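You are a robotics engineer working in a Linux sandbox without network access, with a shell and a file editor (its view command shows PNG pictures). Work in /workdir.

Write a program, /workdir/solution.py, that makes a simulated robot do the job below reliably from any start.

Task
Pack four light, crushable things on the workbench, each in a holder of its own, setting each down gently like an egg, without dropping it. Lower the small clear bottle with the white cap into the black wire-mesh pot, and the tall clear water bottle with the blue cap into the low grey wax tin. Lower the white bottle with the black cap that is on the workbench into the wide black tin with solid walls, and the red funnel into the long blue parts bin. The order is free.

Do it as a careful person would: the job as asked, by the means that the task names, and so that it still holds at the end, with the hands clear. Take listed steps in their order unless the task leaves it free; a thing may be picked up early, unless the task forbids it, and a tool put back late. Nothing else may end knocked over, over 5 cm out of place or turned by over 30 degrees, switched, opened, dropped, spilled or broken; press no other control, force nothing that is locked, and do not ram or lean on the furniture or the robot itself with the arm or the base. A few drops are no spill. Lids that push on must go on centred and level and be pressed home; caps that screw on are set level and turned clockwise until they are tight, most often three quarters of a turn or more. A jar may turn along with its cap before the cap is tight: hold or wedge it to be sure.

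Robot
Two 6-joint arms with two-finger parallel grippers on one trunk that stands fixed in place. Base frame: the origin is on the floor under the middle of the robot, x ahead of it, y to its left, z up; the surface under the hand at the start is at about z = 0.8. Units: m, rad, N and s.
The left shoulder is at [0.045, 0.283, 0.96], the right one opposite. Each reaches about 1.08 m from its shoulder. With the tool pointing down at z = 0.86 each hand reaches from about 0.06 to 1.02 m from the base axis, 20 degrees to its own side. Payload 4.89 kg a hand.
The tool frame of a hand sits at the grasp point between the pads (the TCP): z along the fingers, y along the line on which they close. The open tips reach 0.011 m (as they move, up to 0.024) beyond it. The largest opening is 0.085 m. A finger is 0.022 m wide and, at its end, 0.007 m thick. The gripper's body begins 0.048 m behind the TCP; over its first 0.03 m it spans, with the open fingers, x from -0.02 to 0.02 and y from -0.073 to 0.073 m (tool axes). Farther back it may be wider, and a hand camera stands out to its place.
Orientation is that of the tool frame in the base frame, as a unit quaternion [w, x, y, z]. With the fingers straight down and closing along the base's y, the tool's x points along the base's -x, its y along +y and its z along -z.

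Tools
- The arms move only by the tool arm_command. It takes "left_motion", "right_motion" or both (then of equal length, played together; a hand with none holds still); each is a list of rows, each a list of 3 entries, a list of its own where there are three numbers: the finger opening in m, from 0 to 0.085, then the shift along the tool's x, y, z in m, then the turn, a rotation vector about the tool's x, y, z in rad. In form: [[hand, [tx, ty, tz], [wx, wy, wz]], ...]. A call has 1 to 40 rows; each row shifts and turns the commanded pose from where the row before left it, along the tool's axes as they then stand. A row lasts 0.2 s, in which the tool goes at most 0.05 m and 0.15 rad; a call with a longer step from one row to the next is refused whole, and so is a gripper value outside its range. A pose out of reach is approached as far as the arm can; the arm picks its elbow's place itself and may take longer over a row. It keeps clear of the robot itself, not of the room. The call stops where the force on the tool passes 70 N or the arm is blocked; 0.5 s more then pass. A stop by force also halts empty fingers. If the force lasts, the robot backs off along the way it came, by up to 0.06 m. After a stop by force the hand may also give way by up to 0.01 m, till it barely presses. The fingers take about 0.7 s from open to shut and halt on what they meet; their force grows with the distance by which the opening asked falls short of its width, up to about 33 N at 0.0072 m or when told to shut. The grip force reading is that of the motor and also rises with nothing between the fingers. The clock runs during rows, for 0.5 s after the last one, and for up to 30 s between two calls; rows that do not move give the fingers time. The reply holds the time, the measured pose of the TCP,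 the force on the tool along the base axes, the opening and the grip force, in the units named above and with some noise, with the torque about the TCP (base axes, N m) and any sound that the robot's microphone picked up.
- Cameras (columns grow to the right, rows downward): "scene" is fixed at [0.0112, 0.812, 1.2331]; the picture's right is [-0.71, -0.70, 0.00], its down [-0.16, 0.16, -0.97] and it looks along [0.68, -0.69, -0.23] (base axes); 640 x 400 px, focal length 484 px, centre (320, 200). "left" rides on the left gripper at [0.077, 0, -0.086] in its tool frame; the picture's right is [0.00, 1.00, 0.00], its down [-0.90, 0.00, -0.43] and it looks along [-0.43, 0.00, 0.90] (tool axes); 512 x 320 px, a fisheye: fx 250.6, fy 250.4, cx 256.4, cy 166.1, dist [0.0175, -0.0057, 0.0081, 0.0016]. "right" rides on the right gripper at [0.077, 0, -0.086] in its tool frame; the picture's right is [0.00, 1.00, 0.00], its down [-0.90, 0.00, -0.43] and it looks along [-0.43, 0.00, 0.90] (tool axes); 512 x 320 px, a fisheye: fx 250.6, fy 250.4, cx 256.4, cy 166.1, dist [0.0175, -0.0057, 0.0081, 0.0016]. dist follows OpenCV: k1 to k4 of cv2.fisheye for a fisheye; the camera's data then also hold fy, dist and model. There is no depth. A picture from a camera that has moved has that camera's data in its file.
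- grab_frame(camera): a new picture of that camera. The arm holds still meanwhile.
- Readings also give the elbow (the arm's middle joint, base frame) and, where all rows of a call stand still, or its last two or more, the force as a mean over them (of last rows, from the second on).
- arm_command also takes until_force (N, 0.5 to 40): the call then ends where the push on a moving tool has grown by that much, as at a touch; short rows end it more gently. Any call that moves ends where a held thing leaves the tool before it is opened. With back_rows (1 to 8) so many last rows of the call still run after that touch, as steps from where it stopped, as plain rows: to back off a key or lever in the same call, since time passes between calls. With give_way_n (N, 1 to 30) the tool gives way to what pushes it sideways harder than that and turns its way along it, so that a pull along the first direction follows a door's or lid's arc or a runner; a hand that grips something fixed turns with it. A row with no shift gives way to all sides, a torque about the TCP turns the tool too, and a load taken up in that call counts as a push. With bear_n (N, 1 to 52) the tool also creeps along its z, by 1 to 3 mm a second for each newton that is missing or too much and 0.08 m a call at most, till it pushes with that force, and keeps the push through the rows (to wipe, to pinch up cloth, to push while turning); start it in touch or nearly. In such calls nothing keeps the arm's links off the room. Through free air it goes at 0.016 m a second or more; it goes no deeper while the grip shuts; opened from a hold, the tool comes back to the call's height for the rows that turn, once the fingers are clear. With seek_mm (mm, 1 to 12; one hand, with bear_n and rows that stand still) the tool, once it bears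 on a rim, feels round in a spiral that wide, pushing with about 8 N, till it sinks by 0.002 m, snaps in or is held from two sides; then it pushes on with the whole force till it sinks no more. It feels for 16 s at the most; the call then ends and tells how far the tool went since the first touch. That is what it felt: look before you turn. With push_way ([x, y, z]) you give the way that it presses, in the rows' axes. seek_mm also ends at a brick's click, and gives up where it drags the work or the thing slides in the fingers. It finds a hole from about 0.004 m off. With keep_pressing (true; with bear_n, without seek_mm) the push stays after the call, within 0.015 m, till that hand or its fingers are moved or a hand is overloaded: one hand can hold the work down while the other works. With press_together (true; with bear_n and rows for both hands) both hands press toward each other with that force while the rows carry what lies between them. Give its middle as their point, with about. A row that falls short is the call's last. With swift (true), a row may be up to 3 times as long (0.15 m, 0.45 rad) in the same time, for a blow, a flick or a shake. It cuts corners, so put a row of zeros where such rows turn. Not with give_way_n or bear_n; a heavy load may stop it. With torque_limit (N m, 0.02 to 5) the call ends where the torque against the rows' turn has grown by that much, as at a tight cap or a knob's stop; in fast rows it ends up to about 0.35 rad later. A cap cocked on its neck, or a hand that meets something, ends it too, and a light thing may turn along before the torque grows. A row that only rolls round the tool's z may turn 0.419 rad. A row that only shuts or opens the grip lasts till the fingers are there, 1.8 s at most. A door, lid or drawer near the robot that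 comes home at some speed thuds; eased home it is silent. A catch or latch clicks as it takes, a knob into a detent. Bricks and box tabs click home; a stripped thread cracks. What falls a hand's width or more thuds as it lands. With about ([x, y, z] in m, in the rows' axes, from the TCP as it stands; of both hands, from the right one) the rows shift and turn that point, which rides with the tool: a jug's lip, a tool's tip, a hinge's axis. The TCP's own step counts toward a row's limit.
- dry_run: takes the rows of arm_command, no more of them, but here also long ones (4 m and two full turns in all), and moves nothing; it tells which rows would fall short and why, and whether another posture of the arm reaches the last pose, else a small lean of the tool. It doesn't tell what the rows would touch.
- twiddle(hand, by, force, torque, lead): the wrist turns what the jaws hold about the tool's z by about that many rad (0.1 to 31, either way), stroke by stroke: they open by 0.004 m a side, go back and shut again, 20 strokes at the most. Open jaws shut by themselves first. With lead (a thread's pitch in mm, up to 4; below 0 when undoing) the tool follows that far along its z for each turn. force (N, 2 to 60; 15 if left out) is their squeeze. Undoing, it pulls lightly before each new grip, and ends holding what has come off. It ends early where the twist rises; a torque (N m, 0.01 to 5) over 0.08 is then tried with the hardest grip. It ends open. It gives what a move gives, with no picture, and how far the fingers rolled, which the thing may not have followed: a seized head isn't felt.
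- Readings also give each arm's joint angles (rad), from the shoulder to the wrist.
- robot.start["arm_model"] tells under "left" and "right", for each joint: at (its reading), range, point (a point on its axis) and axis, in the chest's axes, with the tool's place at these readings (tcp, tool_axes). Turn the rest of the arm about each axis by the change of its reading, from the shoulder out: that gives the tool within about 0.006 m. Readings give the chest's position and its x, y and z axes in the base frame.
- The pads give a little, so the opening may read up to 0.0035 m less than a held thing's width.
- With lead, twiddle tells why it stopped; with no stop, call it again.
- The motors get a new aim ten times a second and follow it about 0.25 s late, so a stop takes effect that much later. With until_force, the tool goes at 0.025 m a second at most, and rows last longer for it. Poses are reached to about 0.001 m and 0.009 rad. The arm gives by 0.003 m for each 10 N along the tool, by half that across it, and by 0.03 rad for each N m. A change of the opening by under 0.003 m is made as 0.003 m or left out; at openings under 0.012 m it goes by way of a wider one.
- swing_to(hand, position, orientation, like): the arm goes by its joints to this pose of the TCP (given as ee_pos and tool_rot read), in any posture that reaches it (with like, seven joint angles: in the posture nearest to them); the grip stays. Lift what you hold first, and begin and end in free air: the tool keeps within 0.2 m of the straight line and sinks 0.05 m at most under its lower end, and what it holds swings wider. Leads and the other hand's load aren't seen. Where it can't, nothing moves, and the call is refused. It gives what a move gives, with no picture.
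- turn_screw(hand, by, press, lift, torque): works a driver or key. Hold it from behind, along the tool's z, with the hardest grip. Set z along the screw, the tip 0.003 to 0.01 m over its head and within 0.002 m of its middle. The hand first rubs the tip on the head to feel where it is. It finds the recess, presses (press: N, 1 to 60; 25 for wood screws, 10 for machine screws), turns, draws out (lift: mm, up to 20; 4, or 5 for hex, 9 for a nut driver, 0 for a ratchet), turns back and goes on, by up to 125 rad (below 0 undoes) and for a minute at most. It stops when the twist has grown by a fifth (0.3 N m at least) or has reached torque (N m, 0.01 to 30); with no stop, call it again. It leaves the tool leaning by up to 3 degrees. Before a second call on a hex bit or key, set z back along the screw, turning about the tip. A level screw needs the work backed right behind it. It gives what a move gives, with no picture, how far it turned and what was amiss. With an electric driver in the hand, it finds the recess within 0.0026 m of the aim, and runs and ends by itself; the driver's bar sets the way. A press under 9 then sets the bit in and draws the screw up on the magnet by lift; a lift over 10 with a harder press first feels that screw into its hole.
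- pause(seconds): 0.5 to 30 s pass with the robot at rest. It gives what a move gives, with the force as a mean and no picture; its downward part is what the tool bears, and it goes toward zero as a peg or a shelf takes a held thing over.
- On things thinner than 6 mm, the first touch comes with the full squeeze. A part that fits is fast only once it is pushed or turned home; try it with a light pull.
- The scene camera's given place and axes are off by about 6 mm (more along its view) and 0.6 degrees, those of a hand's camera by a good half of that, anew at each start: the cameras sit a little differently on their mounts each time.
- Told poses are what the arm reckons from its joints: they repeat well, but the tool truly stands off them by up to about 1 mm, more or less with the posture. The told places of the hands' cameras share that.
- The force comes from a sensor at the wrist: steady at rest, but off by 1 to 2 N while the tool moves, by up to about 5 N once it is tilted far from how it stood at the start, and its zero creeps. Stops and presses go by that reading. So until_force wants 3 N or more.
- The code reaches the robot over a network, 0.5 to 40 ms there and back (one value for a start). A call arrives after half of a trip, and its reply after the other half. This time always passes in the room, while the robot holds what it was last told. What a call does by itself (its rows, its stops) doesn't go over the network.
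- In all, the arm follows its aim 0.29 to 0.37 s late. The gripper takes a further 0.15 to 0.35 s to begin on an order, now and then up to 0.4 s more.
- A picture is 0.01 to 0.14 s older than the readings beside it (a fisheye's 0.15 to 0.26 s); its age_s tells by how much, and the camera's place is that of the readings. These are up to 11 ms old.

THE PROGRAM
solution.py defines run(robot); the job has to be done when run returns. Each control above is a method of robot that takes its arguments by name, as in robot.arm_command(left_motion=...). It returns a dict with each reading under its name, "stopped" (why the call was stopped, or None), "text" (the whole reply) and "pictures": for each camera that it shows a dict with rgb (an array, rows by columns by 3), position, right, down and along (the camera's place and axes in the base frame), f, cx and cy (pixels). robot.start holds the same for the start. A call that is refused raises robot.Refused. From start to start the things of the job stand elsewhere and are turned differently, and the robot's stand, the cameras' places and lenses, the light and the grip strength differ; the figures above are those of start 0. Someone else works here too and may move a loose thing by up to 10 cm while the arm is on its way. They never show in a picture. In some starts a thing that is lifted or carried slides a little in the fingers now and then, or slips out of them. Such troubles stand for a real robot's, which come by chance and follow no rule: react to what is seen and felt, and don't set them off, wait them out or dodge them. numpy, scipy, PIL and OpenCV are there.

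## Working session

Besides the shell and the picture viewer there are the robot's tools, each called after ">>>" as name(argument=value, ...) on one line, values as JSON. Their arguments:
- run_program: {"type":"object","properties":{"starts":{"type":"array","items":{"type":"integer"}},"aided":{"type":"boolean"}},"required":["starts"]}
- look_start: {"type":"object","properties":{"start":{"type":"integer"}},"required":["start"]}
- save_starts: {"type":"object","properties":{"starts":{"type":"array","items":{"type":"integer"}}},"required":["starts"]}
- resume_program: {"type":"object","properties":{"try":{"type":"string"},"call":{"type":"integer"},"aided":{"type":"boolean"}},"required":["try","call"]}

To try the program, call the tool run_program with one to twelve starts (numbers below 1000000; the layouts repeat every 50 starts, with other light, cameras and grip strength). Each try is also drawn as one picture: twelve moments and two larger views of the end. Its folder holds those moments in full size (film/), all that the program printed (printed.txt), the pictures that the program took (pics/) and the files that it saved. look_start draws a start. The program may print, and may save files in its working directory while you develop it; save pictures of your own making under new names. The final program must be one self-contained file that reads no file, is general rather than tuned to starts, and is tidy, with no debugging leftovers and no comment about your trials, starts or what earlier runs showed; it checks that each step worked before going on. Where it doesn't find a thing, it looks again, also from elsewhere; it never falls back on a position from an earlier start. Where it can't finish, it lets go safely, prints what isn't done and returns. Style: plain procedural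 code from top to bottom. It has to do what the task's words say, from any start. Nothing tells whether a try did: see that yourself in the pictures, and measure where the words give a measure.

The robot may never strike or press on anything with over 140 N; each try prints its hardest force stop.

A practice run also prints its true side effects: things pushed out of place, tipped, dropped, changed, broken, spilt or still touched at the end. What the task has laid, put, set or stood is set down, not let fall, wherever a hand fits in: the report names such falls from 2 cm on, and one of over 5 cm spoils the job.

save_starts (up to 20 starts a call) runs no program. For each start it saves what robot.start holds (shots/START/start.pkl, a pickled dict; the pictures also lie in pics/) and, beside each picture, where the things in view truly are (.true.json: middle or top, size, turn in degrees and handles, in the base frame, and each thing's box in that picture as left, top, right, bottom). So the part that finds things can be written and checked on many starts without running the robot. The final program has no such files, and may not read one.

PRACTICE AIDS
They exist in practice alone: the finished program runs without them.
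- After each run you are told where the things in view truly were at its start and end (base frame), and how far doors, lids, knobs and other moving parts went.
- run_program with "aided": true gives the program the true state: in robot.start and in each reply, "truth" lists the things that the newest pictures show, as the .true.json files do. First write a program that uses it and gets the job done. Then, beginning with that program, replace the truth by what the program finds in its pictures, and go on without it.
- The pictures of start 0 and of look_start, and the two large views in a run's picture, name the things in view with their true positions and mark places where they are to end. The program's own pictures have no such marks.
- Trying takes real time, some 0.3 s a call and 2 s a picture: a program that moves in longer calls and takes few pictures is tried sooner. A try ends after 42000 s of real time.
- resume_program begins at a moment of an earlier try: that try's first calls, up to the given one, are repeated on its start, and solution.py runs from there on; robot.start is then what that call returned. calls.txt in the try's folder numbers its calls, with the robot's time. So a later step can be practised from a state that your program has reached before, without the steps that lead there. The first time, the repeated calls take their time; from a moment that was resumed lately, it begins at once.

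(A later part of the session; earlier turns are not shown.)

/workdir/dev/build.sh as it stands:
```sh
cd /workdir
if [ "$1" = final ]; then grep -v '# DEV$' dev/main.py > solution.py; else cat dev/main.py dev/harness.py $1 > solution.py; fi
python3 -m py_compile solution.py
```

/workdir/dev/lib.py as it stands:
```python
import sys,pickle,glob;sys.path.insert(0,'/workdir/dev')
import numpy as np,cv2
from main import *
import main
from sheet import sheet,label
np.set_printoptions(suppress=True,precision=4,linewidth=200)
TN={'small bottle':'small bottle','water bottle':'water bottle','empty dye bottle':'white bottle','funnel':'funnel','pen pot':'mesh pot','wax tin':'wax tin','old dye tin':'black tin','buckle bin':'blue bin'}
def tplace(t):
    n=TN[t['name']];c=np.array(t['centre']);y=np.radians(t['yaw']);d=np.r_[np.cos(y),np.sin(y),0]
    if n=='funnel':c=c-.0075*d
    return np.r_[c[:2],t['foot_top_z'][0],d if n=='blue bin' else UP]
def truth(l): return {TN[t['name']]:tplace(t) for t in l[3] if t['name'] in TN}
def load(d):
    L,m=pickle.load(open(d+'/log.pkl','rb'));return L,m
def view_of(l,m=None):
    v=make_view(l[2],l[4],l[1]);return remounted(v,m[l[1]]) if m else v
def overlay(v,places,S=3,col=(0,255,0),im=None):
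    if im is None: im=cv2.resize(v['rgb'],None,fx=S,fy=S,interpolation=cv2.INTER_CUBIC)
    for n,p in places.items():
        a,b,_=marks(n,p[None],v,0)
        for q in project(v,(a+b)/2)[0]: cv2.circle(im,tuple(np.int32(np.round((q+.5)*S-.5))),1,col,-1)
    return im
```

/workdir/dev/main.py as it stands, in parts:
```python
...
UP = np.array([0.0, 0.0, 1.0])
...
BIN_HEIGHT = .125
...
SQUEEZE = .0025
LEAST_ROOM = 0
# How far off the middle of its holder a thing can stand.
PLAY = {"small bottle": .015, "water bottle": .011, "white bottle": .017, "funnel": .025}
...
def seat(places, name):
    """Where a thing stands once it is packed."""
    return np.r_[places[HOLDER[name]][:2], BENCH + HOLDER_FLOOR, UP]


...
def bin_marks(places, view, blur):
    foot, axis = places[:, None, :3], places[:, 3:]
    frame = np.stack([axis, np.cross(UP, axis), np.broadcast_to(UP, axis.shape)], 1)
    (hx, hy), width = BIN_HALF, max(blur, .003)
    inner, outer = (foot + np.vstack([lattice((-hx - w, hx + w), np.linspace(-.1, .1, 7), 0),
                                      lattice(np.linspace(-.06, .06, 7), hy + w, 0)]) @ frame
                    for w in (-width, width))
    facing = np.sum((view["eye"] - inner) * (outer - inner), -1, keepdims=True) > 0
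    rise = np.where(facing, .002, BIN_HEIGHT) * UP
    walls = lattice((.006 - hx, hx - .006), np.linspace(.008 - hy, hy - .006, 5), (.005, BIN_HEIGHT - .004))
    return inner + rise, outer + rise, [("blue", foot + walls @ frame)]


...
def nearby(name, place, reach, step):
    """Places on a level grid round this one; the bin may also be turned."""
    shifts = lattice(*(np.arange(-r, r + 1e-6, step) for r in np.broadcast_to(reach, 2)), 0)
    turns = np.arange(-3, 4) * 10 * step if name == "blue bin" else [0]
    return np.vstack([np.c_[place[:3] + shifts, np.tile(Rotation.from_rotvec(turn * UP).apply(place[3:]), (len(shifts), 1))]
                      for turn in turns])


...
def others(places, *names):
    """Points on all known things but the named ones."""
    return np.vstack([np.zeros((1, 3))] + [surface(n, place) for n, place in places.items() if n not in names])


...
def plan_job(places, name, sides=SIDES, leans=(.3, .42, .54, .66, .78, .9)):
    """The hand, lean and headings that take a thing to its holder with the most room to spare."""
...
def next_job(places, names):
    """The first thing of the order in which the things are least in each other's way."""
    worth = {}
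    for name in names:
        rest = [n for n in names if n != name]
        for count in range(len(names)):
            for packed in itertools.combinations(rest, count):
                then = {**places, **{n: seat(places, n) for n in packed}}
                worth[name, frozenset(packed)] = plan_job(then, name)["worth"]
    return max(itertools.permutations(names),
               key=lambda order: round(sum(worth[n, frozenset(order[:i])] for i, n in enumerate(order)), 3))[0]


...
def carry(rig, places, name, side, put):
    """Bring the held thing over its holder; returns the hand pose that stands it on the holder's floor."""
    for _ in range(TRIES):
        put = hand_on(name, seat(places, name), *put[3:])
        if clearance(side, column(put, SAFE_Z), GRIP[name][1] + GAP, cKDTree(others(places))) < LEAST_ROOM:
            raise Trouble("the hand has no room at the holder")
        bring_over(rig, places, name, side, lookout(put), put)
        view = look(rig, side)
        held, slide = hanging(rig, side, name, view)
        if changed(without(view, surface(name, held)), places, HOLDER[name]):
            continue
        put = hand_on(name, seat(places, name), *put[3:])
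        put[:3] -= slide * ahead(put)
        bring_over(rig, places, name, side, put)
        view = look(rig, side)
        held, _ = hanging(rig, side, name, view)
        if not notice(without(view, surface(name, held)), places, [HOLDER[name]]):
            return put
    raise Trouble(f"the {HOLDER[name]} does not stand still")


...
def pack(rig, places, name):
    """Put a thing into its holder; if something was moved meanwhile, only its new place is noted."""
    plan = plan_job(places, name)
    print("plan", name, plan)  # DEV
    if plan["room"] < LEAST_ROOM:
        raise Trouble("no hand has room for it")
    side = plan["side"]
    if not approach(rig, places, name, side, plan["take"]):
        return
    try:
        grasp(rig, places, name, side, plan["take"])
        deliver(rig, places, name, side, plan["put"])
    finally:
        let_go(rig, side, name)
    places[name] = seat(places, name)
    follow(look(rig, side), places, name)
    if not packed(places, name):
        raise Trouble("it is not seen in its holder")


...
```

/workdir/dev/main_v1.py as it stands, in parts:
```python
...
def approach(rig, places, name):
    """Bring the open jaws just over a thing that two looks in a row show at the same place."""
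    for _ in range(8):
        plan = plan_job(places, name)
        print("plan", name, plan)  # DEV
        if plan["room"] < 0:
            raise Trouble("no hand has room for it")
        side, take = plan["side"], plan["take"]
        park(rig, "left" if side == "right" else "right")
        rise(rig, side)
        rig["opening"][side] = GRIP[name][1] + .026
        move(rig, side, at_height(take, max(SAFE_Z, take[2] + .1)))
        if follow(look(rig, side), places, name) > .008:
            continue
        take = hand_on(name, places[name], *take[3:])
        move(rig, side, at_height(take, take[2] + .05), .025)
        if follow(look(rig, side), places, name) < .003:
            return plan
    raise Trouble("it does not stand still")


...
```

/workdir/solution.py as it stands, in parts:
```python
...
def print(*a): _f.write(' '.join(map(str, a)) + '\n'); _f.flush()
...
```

>>> run_program(starts=[400016,500003,600011,700007], aided=true)

```text
start 400016: the program ran to its end; ended at 266 s after 115 calls; force stops 0; side effects: none; picture: runs/013_start400016/film.png
truly, at the start (base frame, m): empty dye bottle middle [0.694, 0.274, 0.871], turned -28.0 degrees; old dye tin middle [0.855, 0.447, 0.856], turned -124.0 degrees; small bottle middle [0.609, 0.229, 0.874], turned 64.0 degrees; pen pot middle [0.845, 0.123, 0.849], turned 143.0 degrees; water bottle middle [0.7, 0.002, 0.905], turned 80.0 degrees; wax tin middle [0.882, -0.067, 0.825], turned -76.0 degrees; funnel middle [0.652, -0.244, 0.847], turned -34.0 degrees; buckle bin middle [0.86, -0.25, 0.862], turned 0.0 degrees; bottle cap middle [0.609, 0.229, 0.945], turned 64.0 degrees; dye bottle cap middle [0.694, 0.274, 0.938], turned -28.0 degrees; bottle cap middle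 [0.7, 0.002, 1.006], turned 80.0 degrees
truly, at the end (base frame, m): empty dye bottle middle [0.855, 0.448, 0.875], turned -14.0 degrees; old dye tin middle [0.855, 0.447, 0.856], turned -124.0 degrees; small bottle middle [0.844, 0.123, 0.878], turned 62.0 degrees; pen pot middle [0.845, 0.123, 0.849], turned 143.0 degrees; water bottle middle [0.88, -0.067, 0.909], turned 70.0 degrees; wax tin middle [0.882, -0.067, 0.825], turned -75.0 degrees; funnel middle [0.866, -0.257, 0.851], turned -40.0 degrees; buckle bin middle [0.86, -0.25, 0.863], turned 0.0 degrees; dye bottle cap middle [0.855, 0.448, 0.942], turned -14.0 degrees
truly, parts that move: roller box flap turns from 0 (shut) to 115 (open) degrees: -0 at the start, -0 to -0 on the way, -0 at the end; dye roller turns from 0 (shut) to 360 (open) degrees: -0 at the start, -0 to -0 on the way, -0 at the end; desk fan vanes turns from 0 (shut) to 180 (open) degrees: 0 at the start, 0 to 0 on the way, 0 at the end; peg jaw turns from 0 (shut) to 27 (open) degrees: -0 at the start, -0 to -0 on the way, -0 at the end; peg jaw turns from 0 (shut) to 27 (open) degrees: -0 at the start, -0 to -0 on the way, -0 at the end; spray bottle trigger turns from 0 (shut) to 20 (open) degrees: -0 at the start, -0 to -0 on the way, -0 at the end; peg jaw turns from 0 (shut) to 27 (open) degrees: -0 at the start, -0 to -0 on the way, -0 at the end

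start 500003: the program ran to its end; ended at 294 s after 120 calls; force stops 0; side effects: none; picture: runs/013_start500003/film.png
truly, at the start (base frame, m): empty dye bottle middle [0.663, 0.225, 0.871], turned -168.0 degrees; old dye tin middle [0.872, 0.41, 0.856], turned -10.0 degrees; small bottle middle [0.763, 0.348, 0.874], turned -83.0 degrees; pen pot middle [0.875, 0.132, 0.849], turned 16.0 degrees; water bottle middle [0.653, -0.05, 0.905], turned 122.0 degrees; wax tin middle [0.85, -0.024, 0.825], turned 171.0 degrees; funnel middle [0.651, -0.389, 0.847], turned -19.0 degrees; buckle bin middle [0.86, -0.25, 0.862], turned 0.0 degrees; dye bottle cap middle [0.663, 0.225, 0.938], turned -168.0 degrees; bottle cap middle [0.653, -0.05, 1.006], turned 122.0 degrees; bottle cap middle [0.763, 0.348, 0.945], turned -83.0 degrees
truly, at the end (base frame, m): empty dye bottle middle [0.873, 0.411, 0.875], turned -151.0 degrees; old dye tin middle [0.872, 0.41, 0.856], turned -10.0 degrees; small bottle middle [0.875, 0.133, 0.878], turned -97.0 degrees; pen pot middle [0.875, 0.132, 0.849], turned 16.0 degrees; water bottle middle [0.852, -0.025, 0.909], turned 116.0 degrees; wax tin middle [0.85, -0.024, 0.825], turned 171.0 degrees; funnel middle [0.867, -0.253, 0.851], turned -2.0 degrees; buckle bin middle [0.86, -0.25, 0.863], turned 0.0 degrees; dye bottle cap middle [0.873, 0.411, 0.942], turned -151.0 degrees
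truly, parts that move: roller box flap turns from 0 (shut) to 115 (open) degrees: -0 at the start, -0 to -0 on the way, -0 at the end; dye roller turns from 0 (shut) to 360 (open) degrees: -0 at the start, -0 to -0 on the way, -0 at the end; desk fan vanes turns from 0 (shut) to 180 (open) degrees: 0 at the start, 0 to 0 on the way, 0 at the end; peg jaw turns from 0 (shut) to 27 (open) degrees: -0 at the start, -0 to -0 on the way, -0 at the end; peg jaw turns from 0 (shut) to 27 (open) degrees: -0 at the start, -0 to -0 on the way, -0 at the end; peg jaw turns from 0 (shut) to 27 (open) degrees: -0 at the start, -0 to -0 on the way, -0 at the end

start 600011: the program ran to its end; ended at 263 s after 115 calls; force stops 0; side effects: none; picture: runs/013_start600011/film.png
truly, at the start (base frame, m): empty dye bottle middle [0.797, 0.283, 0.871], turned -170.0 degrees; old dye tin middle [0.924, 0.348, 0.856], turned 109.0 degrees; small bottle middle [0.641, 0.067, 0.874], turned -167.0 degrees; pen pot middle [0.926, 0.067, 0.849], turned 114.0 degrees; water bottle middle [0.758, -0.083, 0.905], turned -88.0 degrees; wax tin middle [0.906, -0.153, 0.825], turned -54.0 degrees; funnel middle [0.711, -0.393, 0.847], turned 72.0 degrees; buckle bin middle [0.91, -0.35, 0.862], turned 0.0 degrees; bottle cap middle [0.641, 0.067, 0.945], turned -167.0 degrees; bottle cap middle [0.758, -0.083, 1.006], turned -88.0 degrees; dye bottle cap middle [0.797, 0.283, 0.938], turned -170.0 degrees
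truly, at the end (base frame, m): empty dye bottle middle [0.925, 0.347, 0.875], turned -164.0 degrees; old dye tin middle [0.924, 0.348, 0.856], turned 109.0 degrees; small bottle middle [0.926, 0.066, 0.878], turned -158.0 degrees; pen pot middle [0.926, 0.067, 0.849], turned 114.0 degrees; water bottle middle [0.905, -0.152, 0.909], turned -96.0 degrees; wax tin middle [0.906, -0.153, 0.825], turned -54.0 degrees; funnel middle [0.913, -0.347, 0.851], turned 74.0 degrees; buckle bin middle [0.91, -0.35, 0.863], turned 0.0 degrees
truly, parts that move: dye roller turns from 0 (shut) to 360 (open) degrees: -0 at the start, -0 to -0 on the way, -0 at the end; desk fan vanes turns from 0 (shut) to 180 (open) degrees: 0 at the start, 0 to 0 on the way, 0 at the end; peg jaw turns from 0 (shut) to 27 (open) degrees: -0 at the start, -0 to -0 on the way, -0 at the end; peg jaw turns from 0 (shut) to 27 (open) degrees: -0 at the start, -0 to -0 on the way, -0 at the end; peg jaw turns from 0 (shut) to 27 (open) degrees: -0 at the start, -0 to -0 on the way, -0 at the end; roller box flap turns from 0 (shut) to 115 (open) degrees: -0 at the start, -0 to -0 on the way, -0 at the end

start 700007: the program ran to its end; ended at 262 s after 115 calls; force stops 0; side effects: none; picture: runs/013_start700007/film.png
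truly, at the start (base frame, m): empty dye bottle middle [0.612, 0.284, 0.871], turned -161.0 degrees; old dye tin middle [0.851, 0.174, 0.856], turned 178.0 degrees; small bottle middle [0.636, 0.103, 0.874], turned 18.0 degrees; pen pot middle [0.88, 0.05, 0.849], turned 0.0 degrees; water bottle middle [0.713, -0.051, 0.905], turned -4.0 degrees; wax tin middle [0.846, -0.073, 0.825], turned 94.0 degrees; funnel middle [0.725, -0.158, 0.847], turned 9.0 degrees; buckle bin middle [0.86, -0.35, 0.862], turned 0.0 degrees; dye bottle cap middle [0.612, 0.284, 0.938], turned -161.0 degrees; bottle cap middle [0.636, 0.103, 0.945], turned 18.0 degrees; bottle cap middle [0.713, -0.051, 1.006], turned -4.0 degrees
truly, at the end (base frame, m): empty dye bottle middle [0.852, 0.173, 0.875], turned -164.0 degrees; old dye tin middle [0.851, 0.174, 0.856], turned 178.0 degrees; small bottle middle [0.88, 0.049, 0.878], turned 23.0 degrees; pen pot middle [0.88, 0.05, 0.849], turned 0.0 degrees; water bottle middle [0.849, -0.072, 0.909], turned -9.0 degrees; wax tin middle [0.846, -0.073, 0.825], turned 94.0 degrees; funnel middle [0.867, -0.354, 0.851], turned -8.0 degrees; buckle bin middle [0.86, -0.35, 0.863], turned 0.0 degrees
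truly, parts that move: peg jaw turns from 0 (shut) to 27 (open) degrees: -0 at the start, -0 to -0 on the way, -0 at the end; roller box flap turns from 0 (shut) to 115 (open) degrees: -0 at the start, -0 to -0 on the way, -0 at the end; dye roller turns from 0 (shut) to 360 (open) degrees: -0 at the start, -0 to -0 on the way, -0 at the end; desk fan vanes turns from 0 (shut) to 180 (open) degrees: 0 at the start, 0 to 0 on the way, 0 at the end; peg jaw turns from 0 (shut) to 27 (open) degrees: -0 at the start, -0 to -0 on the way, -0 at the end; peg jaw turns from 0 (shut) to 27 (open) degrees: -0 at the start, -0 to -0 on the way, -0 at the end
```

```bash
cd /workdir && python3 dev/rep.py 013; grep -v '^  #' runs/013_start500003/trace.txt | cut -c1-200 | head -90
```

```text
013_start400016 cpu 23.119471102
013_start500003
    cpu 26.811687659
    MOVED funnel pic13 ('pack/approach/look', 'funnel') 81
    follow funnel [ 0.6414 -0.4692  0.8     0.      0.      1.    ] 0.78 shift 0.0829
013_start600011
    cpu 22.502113586
    held small bottle [-0.003 -0.001 -0.   ] 0.74 0.87
013_start700007 cpu 22.994208536
mount {'left': array([-0.2,  3.4, -4.2, -3.7, -2.5,  1.4]), 'right': array([ 1.8,  1.7, -0.7, -5. ,  5.5,  1.1])}
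search funnel [ 0.644 -0.387  0.8    0.     0.     1.   ] 0.83
search water bottle [ 0.653 -0.05   0.8    0.     0.     1.   ] 0.77
search white bottle [0.663 0.225 0.8   0.    0.    1.   ] 0.6
search blue bin [ 0.862 -0.254  0.8    0.999 -0.004  0.   ] 0.69
search black tin [0.873 0.411 0.8   0.    0.    1.   ] 0.68
search small bottle [0.763 0.349 0.8   0.    0.    1.   ] 0.63
search mesh pot [0.875 0.132 0.8   0.    0.    1.   ] 0.61
search wax tin [ 0.851 -0.024  0.8    0.     0.     1.   ] 0.5
plan funnel {'worth': np.float64(0.04801994018487381), 'room': np.float64(0.026499999802145936), 'side': 'right', 'take': array([ 0.6398, -0.3878,  0.8904,  0.1763,  0.3   ]), 'put': array([ 0.8582, -
follow funnel [ 0.6436 -0.3864  0.8     0.      0.      1.    ] 0.86 shift 0.0008
follow funnel [ 0.6414 -0.4692  0.8     0.      0.      1.    ] 0.78 shift 0.0829
plan funnel {'worth': np.float64(0.04803258446953099), 'room': np.float64(0.026499999802145936), 'side': 'right', 'take': array([ 0.6373, -0.4693,  0.8904,  0.0356,  0.3   ]), 'put': array([ 0.8582, -
follow funnel [ 0.6413 -0.4667  0.8     0.      0.      1.    ] 0.84 shift 0.0025
follow funnel [ 0.6409 -0.4679  0.8     0.      0.      1.    ] 0.93 shift 0.0013
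at funnel [ 0.6405 -0.4681  0.8     0.      0.      1.    ] 0.87
held funnel [-0.002  0.     0.   ] 0.74 1.0
follow blue bin [ 0.8604 -0.2527  0.8     0.9988 -0.0051  0.    ] 0.98 shift 0.002
held funnel [-0.001  0.     0.   ] 0.77 1.0
touch [-0.0002 -0.0001 -0.0009  0.0027  0.0011]
follow funnel [ 0.8568 -0.2521  0.804   0.      0.      1.    ] 0.56 shift 0.0036
plan white bottle {'worth': np.float64(0.04879298144828041), 'room': np.float64(0.030391382119883143), 'side': 'left', 'take': array([ 0.6579,  0.2278,  0.9508, -0.4321,  0.42  ]), 'put': array([ 0.86
follow white bottle [0.6626 0.2251 0.8    0.     0.     1.    ] 0.75 shift 0.0005
follow white bottle [0.6621 0.2248 0.8    0.     0.     1.    ] 0.67 shift 0.0006
at white bottle [0.6621 0.2247 0.8    0.     0.     1.    ] 0.89
held white bottle [ 0.    -0.001 -0.   ] 0.91 1.0
follow black tin [0.8722 0.4098 0.8    0.     0.     1.    ] 0.87 shift 0.0018
held white bottle [ 0.    -0.001  0.   ] 0.91 1.0
touch [ 0.0003  0.0002 -0.0004  0.0009  0.0001]
follow white bottle [0.8725 0.4103 0.804  0.     0.     1.    ] 0.51 shift 0.0006
plan small bottle {'worth': np.float64(0.04754542405053836), 'room': np.float64(0.041910963536467144), 'side': 'left', 'take': array([ 0.7578,  0.3504,  0.9578, -0.2204,  0.42  ]), 'put': array([ 0.87
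follow small bottle [0.7619 0.3476 0.8    0.     0.     1.    ] 0.76 shift 0.0021
follow small bottle [0.7617 0.3476 0.8    0.     0.     1.    ] 0.78 shift 0.0003
at small bottle [0.7618 0.3476 0.8    0.     0.     1.    ] 0.58
held small bottle [ 0.  0. -0.] 0.67 1.0
follow mesh pot [0.8753 0.1318 0.8    0.     0.     1.    ] 0.65 shift 0.0003
held small bottle [-0.001  0.    -0.   ] 0.6 1.0
touch [-0.0001 -0.0001  0.0008 -0.0045 -0.0059]
follow small bottle [0.8734 0.1335 0.804  0.     0.     1.    ] 0.74 shift 0.0026
plan water bottle {'worth': np.float64(0.04742309490948143), 'room': np.float64(0.10930057704909209), 'side': 'right', 'take': array([ 0.649 , -0.054 ,  1.0188,  0.677 ,  0.42  ]), 'put': array([ 0.84
follow water bottle [ 0.6534 -0.0505  0.8     0.      0.      1.    ] 0.87 shift 0.0002
follow water bottle [ 0.6532 -0.0508  0.8     0.      0.      1.    ] 0.93 shift 0.0003
at water bottle [ 0.6534 -0.0505  0.8     0.      0.      1.    ] 0.94
held water bottle [ 0.    -0.001 -0.   ] 0.96 1.0
follow wax tin [ 0.8515 -0.025   0.8     0.      0.      1.    ] 0.74 shift 0.0007
held water bottle [ 0.    -0.001 -0.   ] 0.97 1.0
touch [-0.0003 -0.0001  0.0002  0.0057  0.0012]
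follow water bottle [ 0.8516 -0.0252  0.804   0.      0.      1.    ] 0.93 shift 0.0002
confirm funnel [ 0.858 -0.252  0.804  0.     0.     1.   ] 0.42
confirm water bottle [ 0.852 -0.025  0.804  0.     0.     1.   ] 0.74
confirm white bottle [0.873 0.411 0.804 0.    0.    1.   ] 0.43
confirm blue bin [ 0.861 -0.252  0.8    0.998 -0.003  0.   ] 0.78
confirm black tin [0.873 0.411 0.8   0.    0.    1.   ] 0.78
confirm small bottle [0.875 0.134 0.804 0.    0.    1.   ] 0.64
confirm mesh pot [0.876 0.132 0.8   0.    0.    1.   ] 0.63
confirm wax tin [ 0.851 -0.024  0.8    0.     0.     1.   ] 0.51
Done: the funnel stands in the blue bin.
Done: the white bottle stands in the black tin.
Done: the small bottle stands in the mesh pot.
Done: the water bottle stands in the wax tin.
cpu 26.811687659
```

View /workdir/runs/013_start500003/film.png

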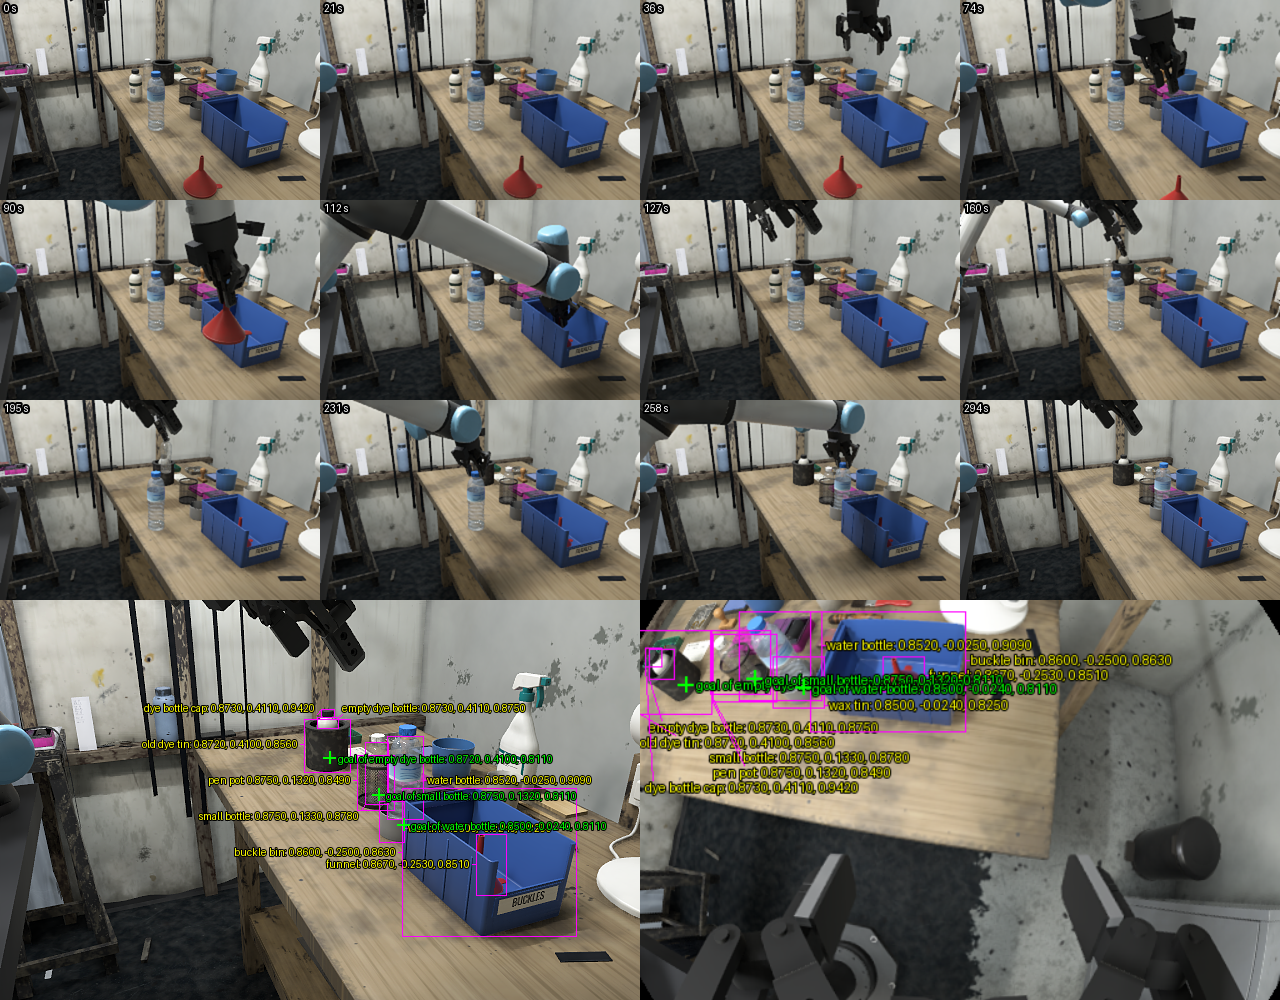

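```bash
cd /workdir && sh dev/build.sh dev/x_faults.py && tail -3 solution.py
```

```text
def approach(rig, places, name, side, take):
    if name == 'white bottle' and _once('other'): places['small bottle'] = places['small bottle'] + [-.06, -.04, 0, 0, 0, 0]
    return _approach(rig, places, name, side, take)
```

>>> run_program(starts=[810005,820013], aided=true)

```text
start 810005: the program ran to its end; ended at 521 s after 249 calls; force stops 0; side effects: none; picture: runs/014_start810005/film.png
truly, at the start (base frame, m): empty dye bottle middle [0.712, 0.448, 0.871], turned -19.0 degrees; old dye tin middle [0.845, 0.311, 0.856], turned -71.0 degrees; small bottle middle [0.628, 0.104, 0.874], turned -55.0 degrees; pen pot middle [0.872, 0.151, 0.849], turned -8.0 degrees; water bottle middle [0.779, -0.037, 0.905], turned -178.0 degrees; wax tin middle [0.875, -0.039, 0.825], turned 175.0 degrees; funnel middle [0.707, -0.275, 0.847], turned 89.0 degrees; buckle bin middle [0.86, -0.3, 0.862], turned 0.0 degrees; bottle cap middle [0.628, 0.104, 0.945], turned -55.0 degrees; dye bottle cap middle [0.712, 0.448, 0.938], turned -19.0 degrees; bottle cap middle [0.779, -0.037, 1.006], turned -178.0 degrees
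truly, at the end (base frame, m): empty dye bottle middle [0.846, 0.313, 0.875], turned -29.0 degrees; old dye tin middle [0.845, 0.311, 0.856], turned -71.0 degrees; small bottle middle [0.882, 0.146, 0.878], turned -45.0 degrees; pen pot middle [0.872, 0.151, 0.849], turned -8.0 degrees; water bottle middle [0.877, -0.038, 0.909], turned 179.0 degrees; wax tin middle [0.875, -0.039, 0.825], turned 175.0 degrees; funnel middle [0.862, -0.295, 0.851], turned 81.0 degrees; buckle bin middle [0.86, -0.3, 0.863], turned 0.0 degrees; dye bottle cap middle [0.846, 0.313, 0.942], turned -29.0 degrees
truly, parts that move: roller box flap turns from 0 (shut) to 115 (open) degrees: -0 at the start, -0 to -0 on the way, -0 at the end; desk fan vanes turns from 0 (shut) to 180 (open) degrees: 0 at the start, 0 to 0 on the way, 0 at the end; peg jaw turns from 0 (shut) to 27 (open) degrees: -0 at the start, -0 to -0 on the way, -0 at the end; dye roller turns from 0 (shut) to 360 (open) degrees: -0 at the start, -0 to -0 on the way, -0 at the end; peg jaw turns from 0 (shut) to 27 (open) degrees: -0 at the start, -0 to -0 on the way, -0 at the end; peg jaw turns from 0 (shut) to 27 (open) degrees: -0 at the start, -0 to -0 on the way, -0 at the end; buckle prong turns from 0 (shut) to 170 (open) degrees: -0 at the start, -0 to -0 on the way, -0 at the end

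start 820013: the program ran to its end; ended at 542 s after 249 calls; force stops 0; side effects: none; picture: runs/014_start820013/film.png
truly, at the start (base frame, m): empty dye bottle middle [0.744, 0.454, 0.871], turned -62.0 degrees; old dye tin middle [0.863, 0.339, 0.856], turned 3.0 degrees; small bottle middle [0.754, 0.315, 0.874], turned -47.0 degrees; pen pot middle [0.87, 0.14, 0.849], turned 97.0 degrees; water bottle middle [0.609, -0.099, 0.905], turned -13.0 degrees; wax tin middle [0.869, -0.072, 0.825], turned 63.0 degrees; funnel middle [0.688, -0.39, 0.847], turned 172.0 degrees; buckle bin middle [0.86, -0.3, 0.862], turned 0.0 degrees; bottle cap middle [0.609, -0.099, 1.006], turned -13.0 degrees; bottle cap middle [0.754, 0.315, 0.945], turned -47.0 degrees; dye bottle cap middle [0.744, 0.454, 0.938], turned -62.0 degrees
truly, at the end (base frame, m): empty dye bottle middle [0.863, 0.342, 0.875], turned -71.0 degrees; old dye tin middle [0.863, 0.339, 0.856], turned 4.0 degrees; small bottle middle [0.88, 0.133, 0.878], turned -57.0 degrees; pen pot middle [0.87, 0.14, 0.849], turned 97.0 degrees; water bottle middle [0.868, -0.073, 0.909], turned -21.0 degrees; wax tin middle [0.869, -0.072, 0.825], turned 63.0 degrees; funnel middle [0.852, -0.304, 0.851], turned -179.0 degrees; buckle bin middle [0.86, -0.3, 0.863], turned 0.0 degrees; dye bottle cap middle [0.863, 0.342, 0.942], turned -71.0 degrees
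truly, parts that move: roller box flap turns from 0 (shut) to 115 (open) degrees: -0 at the start, -0 to -0 on the way, -0 at the end; desk fan vanes turns from 0 (shut) to 180 (open) degrees: 0 at the start, 0 to 0 on the way, 0 at the end; peg jaw turns from 0 (shut) to 27 (open) degrees: -0 at the start, -0 to -0 on the way, -0 at the end; dye roller turns from 0 (shut) to 360 (open) degrees: -0 at the start, -0 to -0 on the way, -0 at the end; peg jaw turns from 0 (shut) to 27 (open) degrees: -0 at the start, -0 to -0 on the way, -0 at the end; peg jaw turns from 0 (shut) to 27 (open) degrees: -0 at the start, -0 to -0 on the way, -0 at the end; spray bottle trigger turns from 0 (shut) to 20 (open) degrees: -0 at the start, -0 to -0 on the way, -0 at the end
```

```bash
cd /workdir && python3 dev/rep.py 014; grep -E '^(FAULT|Trouble|Done|NOT|Stopped|CRASH)' runs/014_*/trace.txt
```

```text
014_start810005
    cpu 39.430027799
    FAULT missing
    FAULT slip
    Trouble with the funnel: it is not in the fingers.
    MOVED funnel pic29 ('survey/tour/look', '') 4
    FAULT other
    notice small bottle [0.6284 0.1073 0.8    0.     0.     1.    ] 0.31 (array([0.5778, 0.065 , 0.8   , 0.    , 0.    , 1.    ]), np.float64(0.005603922261338358))
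    FAULT slid
    INHAND white bottle pic52 [ 9. -2. -5.] tilt 1
    held white bottle [ 0.008  0.    -0.   ] 0.89 0.08
    notice small bottle [0.6288 0.1061 0.8    0.     0.     1.    ] 0.5 (array([0.5558, 0.0686, 0.8   , 0.    , 0.    , 1.    ]), np.float64(0.005039783647925911))
    INHAND white bottle pic53 [ 8. -1. -6.] tilt 1
    held white bottle [ 0.008 -0.001 -0.   ] 0.87 0.08
    INHAND white bottle pic54 [ 8. -1. -6.] tilt 1
    held white bottle [ 0.008  0.    -0.   ] 0.88 0.05
      #136 pack/deliver/set_down/feel_down/move/play left t 288.1 [0.8321, 0.3146, 0.9652] F [0.9, 0.5, -0.2] op 0.0302 0.0333 18.0  
    touch [ 0.0003  0.0005  0.0056  0.0021 -0.0013]
    FAULT tilt2
    FAULT holder
    INHAND small bottle pic59 [ 6. -3. -2.] tilt 5
    follow mesh pot [0.8715 0.1517 0.8    0.     0.     1.    ] 0.74 shift 0.0781
    INHAND small bottle pic60 [ 6. -3. -2.] tilt 5
    INHAND small bottle pic61 [ 6. -3. -2.] tilt 5
    MOVED small bottle pic62 ('pack/look', 'small bottle') 6
    follow small bottle [0.8814 0.1465 0.804  0.     0.     1.    ] 0.75 shift 0.0109
    FAULT tilt
    INHAND water bottle pic66 [-9. -5. -4.] tilt 6
    INHAND water bottle pic67 [-9. -5. -4.] tilt 6
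      #180 pack/deliver/set_down/feel_down/move/play right t 373.2 [0.8723, -0.0424, 1.0716] F [0.8, -0.5, -0.6] op 0.0294 0.032 17.7  
    Trouble with the water bottle: it met something on the way down.
    MOVED water bottle pic68 ('survey/tour/look', '') 90
014_start820013
    cpu 39.783459291
    FAULT missing
    FAULT slip
    Trouble with the funnel: it is not in the fingers.
    FAULT other
    notice small bottle [0.7539 0.3156 0.8    0.     0.     1.    ] 0.63 (array([0.7071, 0.2658, 0.8   , 0.    , 0.    , 1.    ]), np.float64(0.0006901859482497878))
    FAULT slid
    INHAND white bottle pic53 [ 8. -2. -5.] tilt 1
    held white bottle [ 0.007 -0.001 -0.   ] 0.91 0.1
    INHAND white bottle pic54 [ 9. -1. -5.] tilt 1
    held white bottle [ 0.007  0.    -0.   ] 0.93 0.06
      #136 pack/deliver/set_down/feel_down/move/play left t 295.6 [0.8487, 0.3437, 0.9641] F [-1.8, -0.4, -3.4] op 0.0302 0.0328 17.0  
    touch [-0.0001  0.0002  0.0049 -0.0017 -0.002 ]
    FAULT tilt2
    FAULT holder
    INHAND small bottle pic59 [ 6. -4. -1.] tilt 5
    follow mesh pot [0.8694 0.1411 0.8    0.     0.     1.    ] 0.74 shift 0.0778
    INHAND small bottle pic60 [ 7. -4. -1.] tilt 5
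    INHAND small bottle pic61 [ 7. -4. -1.] tilt 5
    MOVED small bottle pic62 ('pack/look', 'small bottle') 5
    follow small bottle [0.8794 0.1334 0.804  0.     0.     1.    ] 0.75 shift 0.0123
    FAULT tilt
    INHAND water bottle pic66 [-10.  -6.  -2.] tilt 6
    INHAND water bottle pic67 [-10.  -7.  -2.] tilt 7
      #180 pack/deliver/set_down/feel_down/move/play right t 386.0 [0.8651, -0.0751, 1.0703] F [0.5, 0.0, -1.1] op 0.0294 0.0316 16.5  
    Trouble with the water bottle: it met something on the way down.
    MOVED water bottle pic68 ('survey/tour/look', '') 253
runs/014_start810005/trace.txt:FAULT missing
runs/014_start810005/trace.txt:FAULT slip
runs/014_start810005/trace.txt:Trouble with the funnel: it is not in the fingers.
runs/014_start810005/trace.txt:FAULT other
runs/014_start810005/trace.txt:FAULT slid
runs/014_start810005/trace.txt:FAULT tilt2
runs/014_start810005/trace.txt:FAULT holder
runs/014_start810005/trace.txt:FAULT tilt
runs/014_start810005/trace.txt:Trouble with the water bottle: it met something on the way down.
runs/014_start810005/trace.txt:Done: the funnel stands in the blue bin.
runs/014_start810005/trace.txt:Done: the white bottle stands in the black tin.
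runs/014_start810005/trace.txt:Done: the small bottle stands in the mesh pot.
runs/014_start810005/trace.txt:Done: the water bottle stands in the wax tin.
runs/014_start820013/trace.txt:FAULT missing
runs/014_start820013/trace.txt:FAULT slip
runs/014_start820013/trace.txt:Trouble with the funnel: it is not in the fingers.
runs/014_start820013/trace.txt:FAULT other
runs/014_start820013/trace.txt:FAULT slid
runs/014_start820013/trace.txt:FAULT tilt2
runs/014_start820013/trace.txt:FAULT holder
runs/014_start820013/trace.txt:FAULT tilt
runs/014_start820013/trace.txt:Trouble with the water bottle: it met something on the way down.
runs/014_start820013/trace.txt:Done: the funnel stands in the blue bin.
runs/014_start820013/trace.txt:Done: the white bottle stands in the black tin.
runs/014_start820013/trace.txt:Done: the small bottle stands in the mesh pot.
runs/014_start820013/trace.txt:Done: the water bottle stands in the wax tin.
```

```bash
cd /workdir && cp dev/main.py dev/main_v2.py && python3 - <<'E'
p='dev/main.py'; s=open(p).read()
def rep(a,b):
    global s
    assert s.count(a)==1,(a,s.count(a)); s=s.replace(a,b)
rep("LEAST_ROOM = 0\n","")
rep("cKDTree(others(places))) < LEAST_ROOM:","cKDTree(others(places))) < 0:")
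rep('plan["room"] < LEAST_ROOM:','plan["room"] < 0:')
rep("""            for packed in itertools.combinations(rest, count):
                then = {**places, **{n: seat(places, n) for n in packed}}
                worth[name, frozenset(packed)] = plan_job(then, name)["worth"]""",
"""            for earlier in itertools.combinations(rest, count):
                then = {**places, **{n: seat(places, n) for n in earlier}}
                worth[name, frozenset(earlier)] = plan_job(then, name)["worth"]""")
rep("""    return np.vstack([np.c_[place[:3] + shifts, np.tile(Rotation.from_rotvec(turn * UP).apply(place[3:]), (len(shifts), 1))]
                      for turn in turns])""",
"""    axes = [Rotation.from_rotvec(turn * UP).apply(place[3:]) for turn in turns]
    return np.vstack([np.c_[place[:3] + shifts, np.tile(axis, (len(shifts), 1))] for axis in axes])""")
open(p,'w').write(s)
E
sh dev/build.sh final; wc -l solution.py; awk 'length>120' solution.py; grep -nE 'DEV|open\(|pickle|truth|print\(' solution.py; python3 -m pyflakes solution.py 2>&1 | head
python3 - <<'E'
import ast,re
s=open('/workdir/solution.py').read(); t=ast.parse(s)
names=[n.name for n in t.body if isinstance(n,ast.FunctionDef)]+[x.id for n in t.body if isinstance(n,ast.Assign) for x in n.targets]
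print([n for n in names if len(re.findall(r'\b'+n+r'\b',s))<2])
for f in t.body:
    if isinstance(f,ast.FunctionDef):
        st={n.id for n in ast.walk(f) if isinstance(n,ast.Name) and isinstance(n.ctx,ast.Store)}|{a.arg for a in f.args.args}
        ld={n.id for n in ast.walk(f) if isinstance(n,ast.Name) and isinstance(n.ctx,ast.Load)}
        if st-ld-{'_'}: print('unused',f.name,st-ld)
        if st&set(names): print('shadow',f.name,st&set(names))
E
```

```text
822 solution.py
810:                print(f"Trouble with the {name}: {trouble}.")
817:        print(f"Stopped: {trouble}.")
820:            print(f"Done: the {name} stands in the {holder}.")
822:            print(f"NOT done: the {name} is not seen in the {holder}.")
python3.13: No module named pyflakes
['run']
shadow bin_marks {'rise'}
```

```bash
cd /workdir && python3 - <<'E'
p='dev/main.py'; s=open(p).read()
s=s.replace("    rise = np.where(facing, .002, BIN_HEIGHT) * UP","    height = np.where(facing, .002, BIN_HEIGHT) * UP").replace("return inner + rise, outer + rise,","return inner + height, outer + height,")
open(p,'w').write(s)
E
sh dev/build.sh final; sed -n '/^def bin_marks/,/^def outlines/p' solution.py; md5sum solution.py
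```

```text
def bin_marks(places, view, blur):
    foot, axis = places[:, None, :3], places[:, 3:]
    frame = np.stack([axis, np.cross(UP, axis), np.broadcast_to(UP, axis.shape)], 1)
    (hx, hy), width = BIN_HALF, max(blur, .003)
    inner, outer = (foot + np.vstack([lattice((-hx - w, hx + w), np.linspace(-.1, .1, 7), 0),
                                      lattice(np.linspace(-.06, .06, 7), hy + w, 0)]) @ frame
                    for w in (-width, width))
    facing = np.sum((view["eye"] - inner) * (outer - inner), -1, keepdims=True) > 0
    height = np.where(facing, .002, BIN_HEIGHT) * UP
    walls = lattice((.006 - hx, hx - .006), np.linspace(.008 - hy, hy - .006, 5), (.005, BIN_HEIGHT - .004))
    return inner + height, outer + height, [("blue", foot + walls @ frame)]


def outlines(cylinders, places, view, blur):
a21c82291eeb6eec9c96997edadf0af1  solution.py
```

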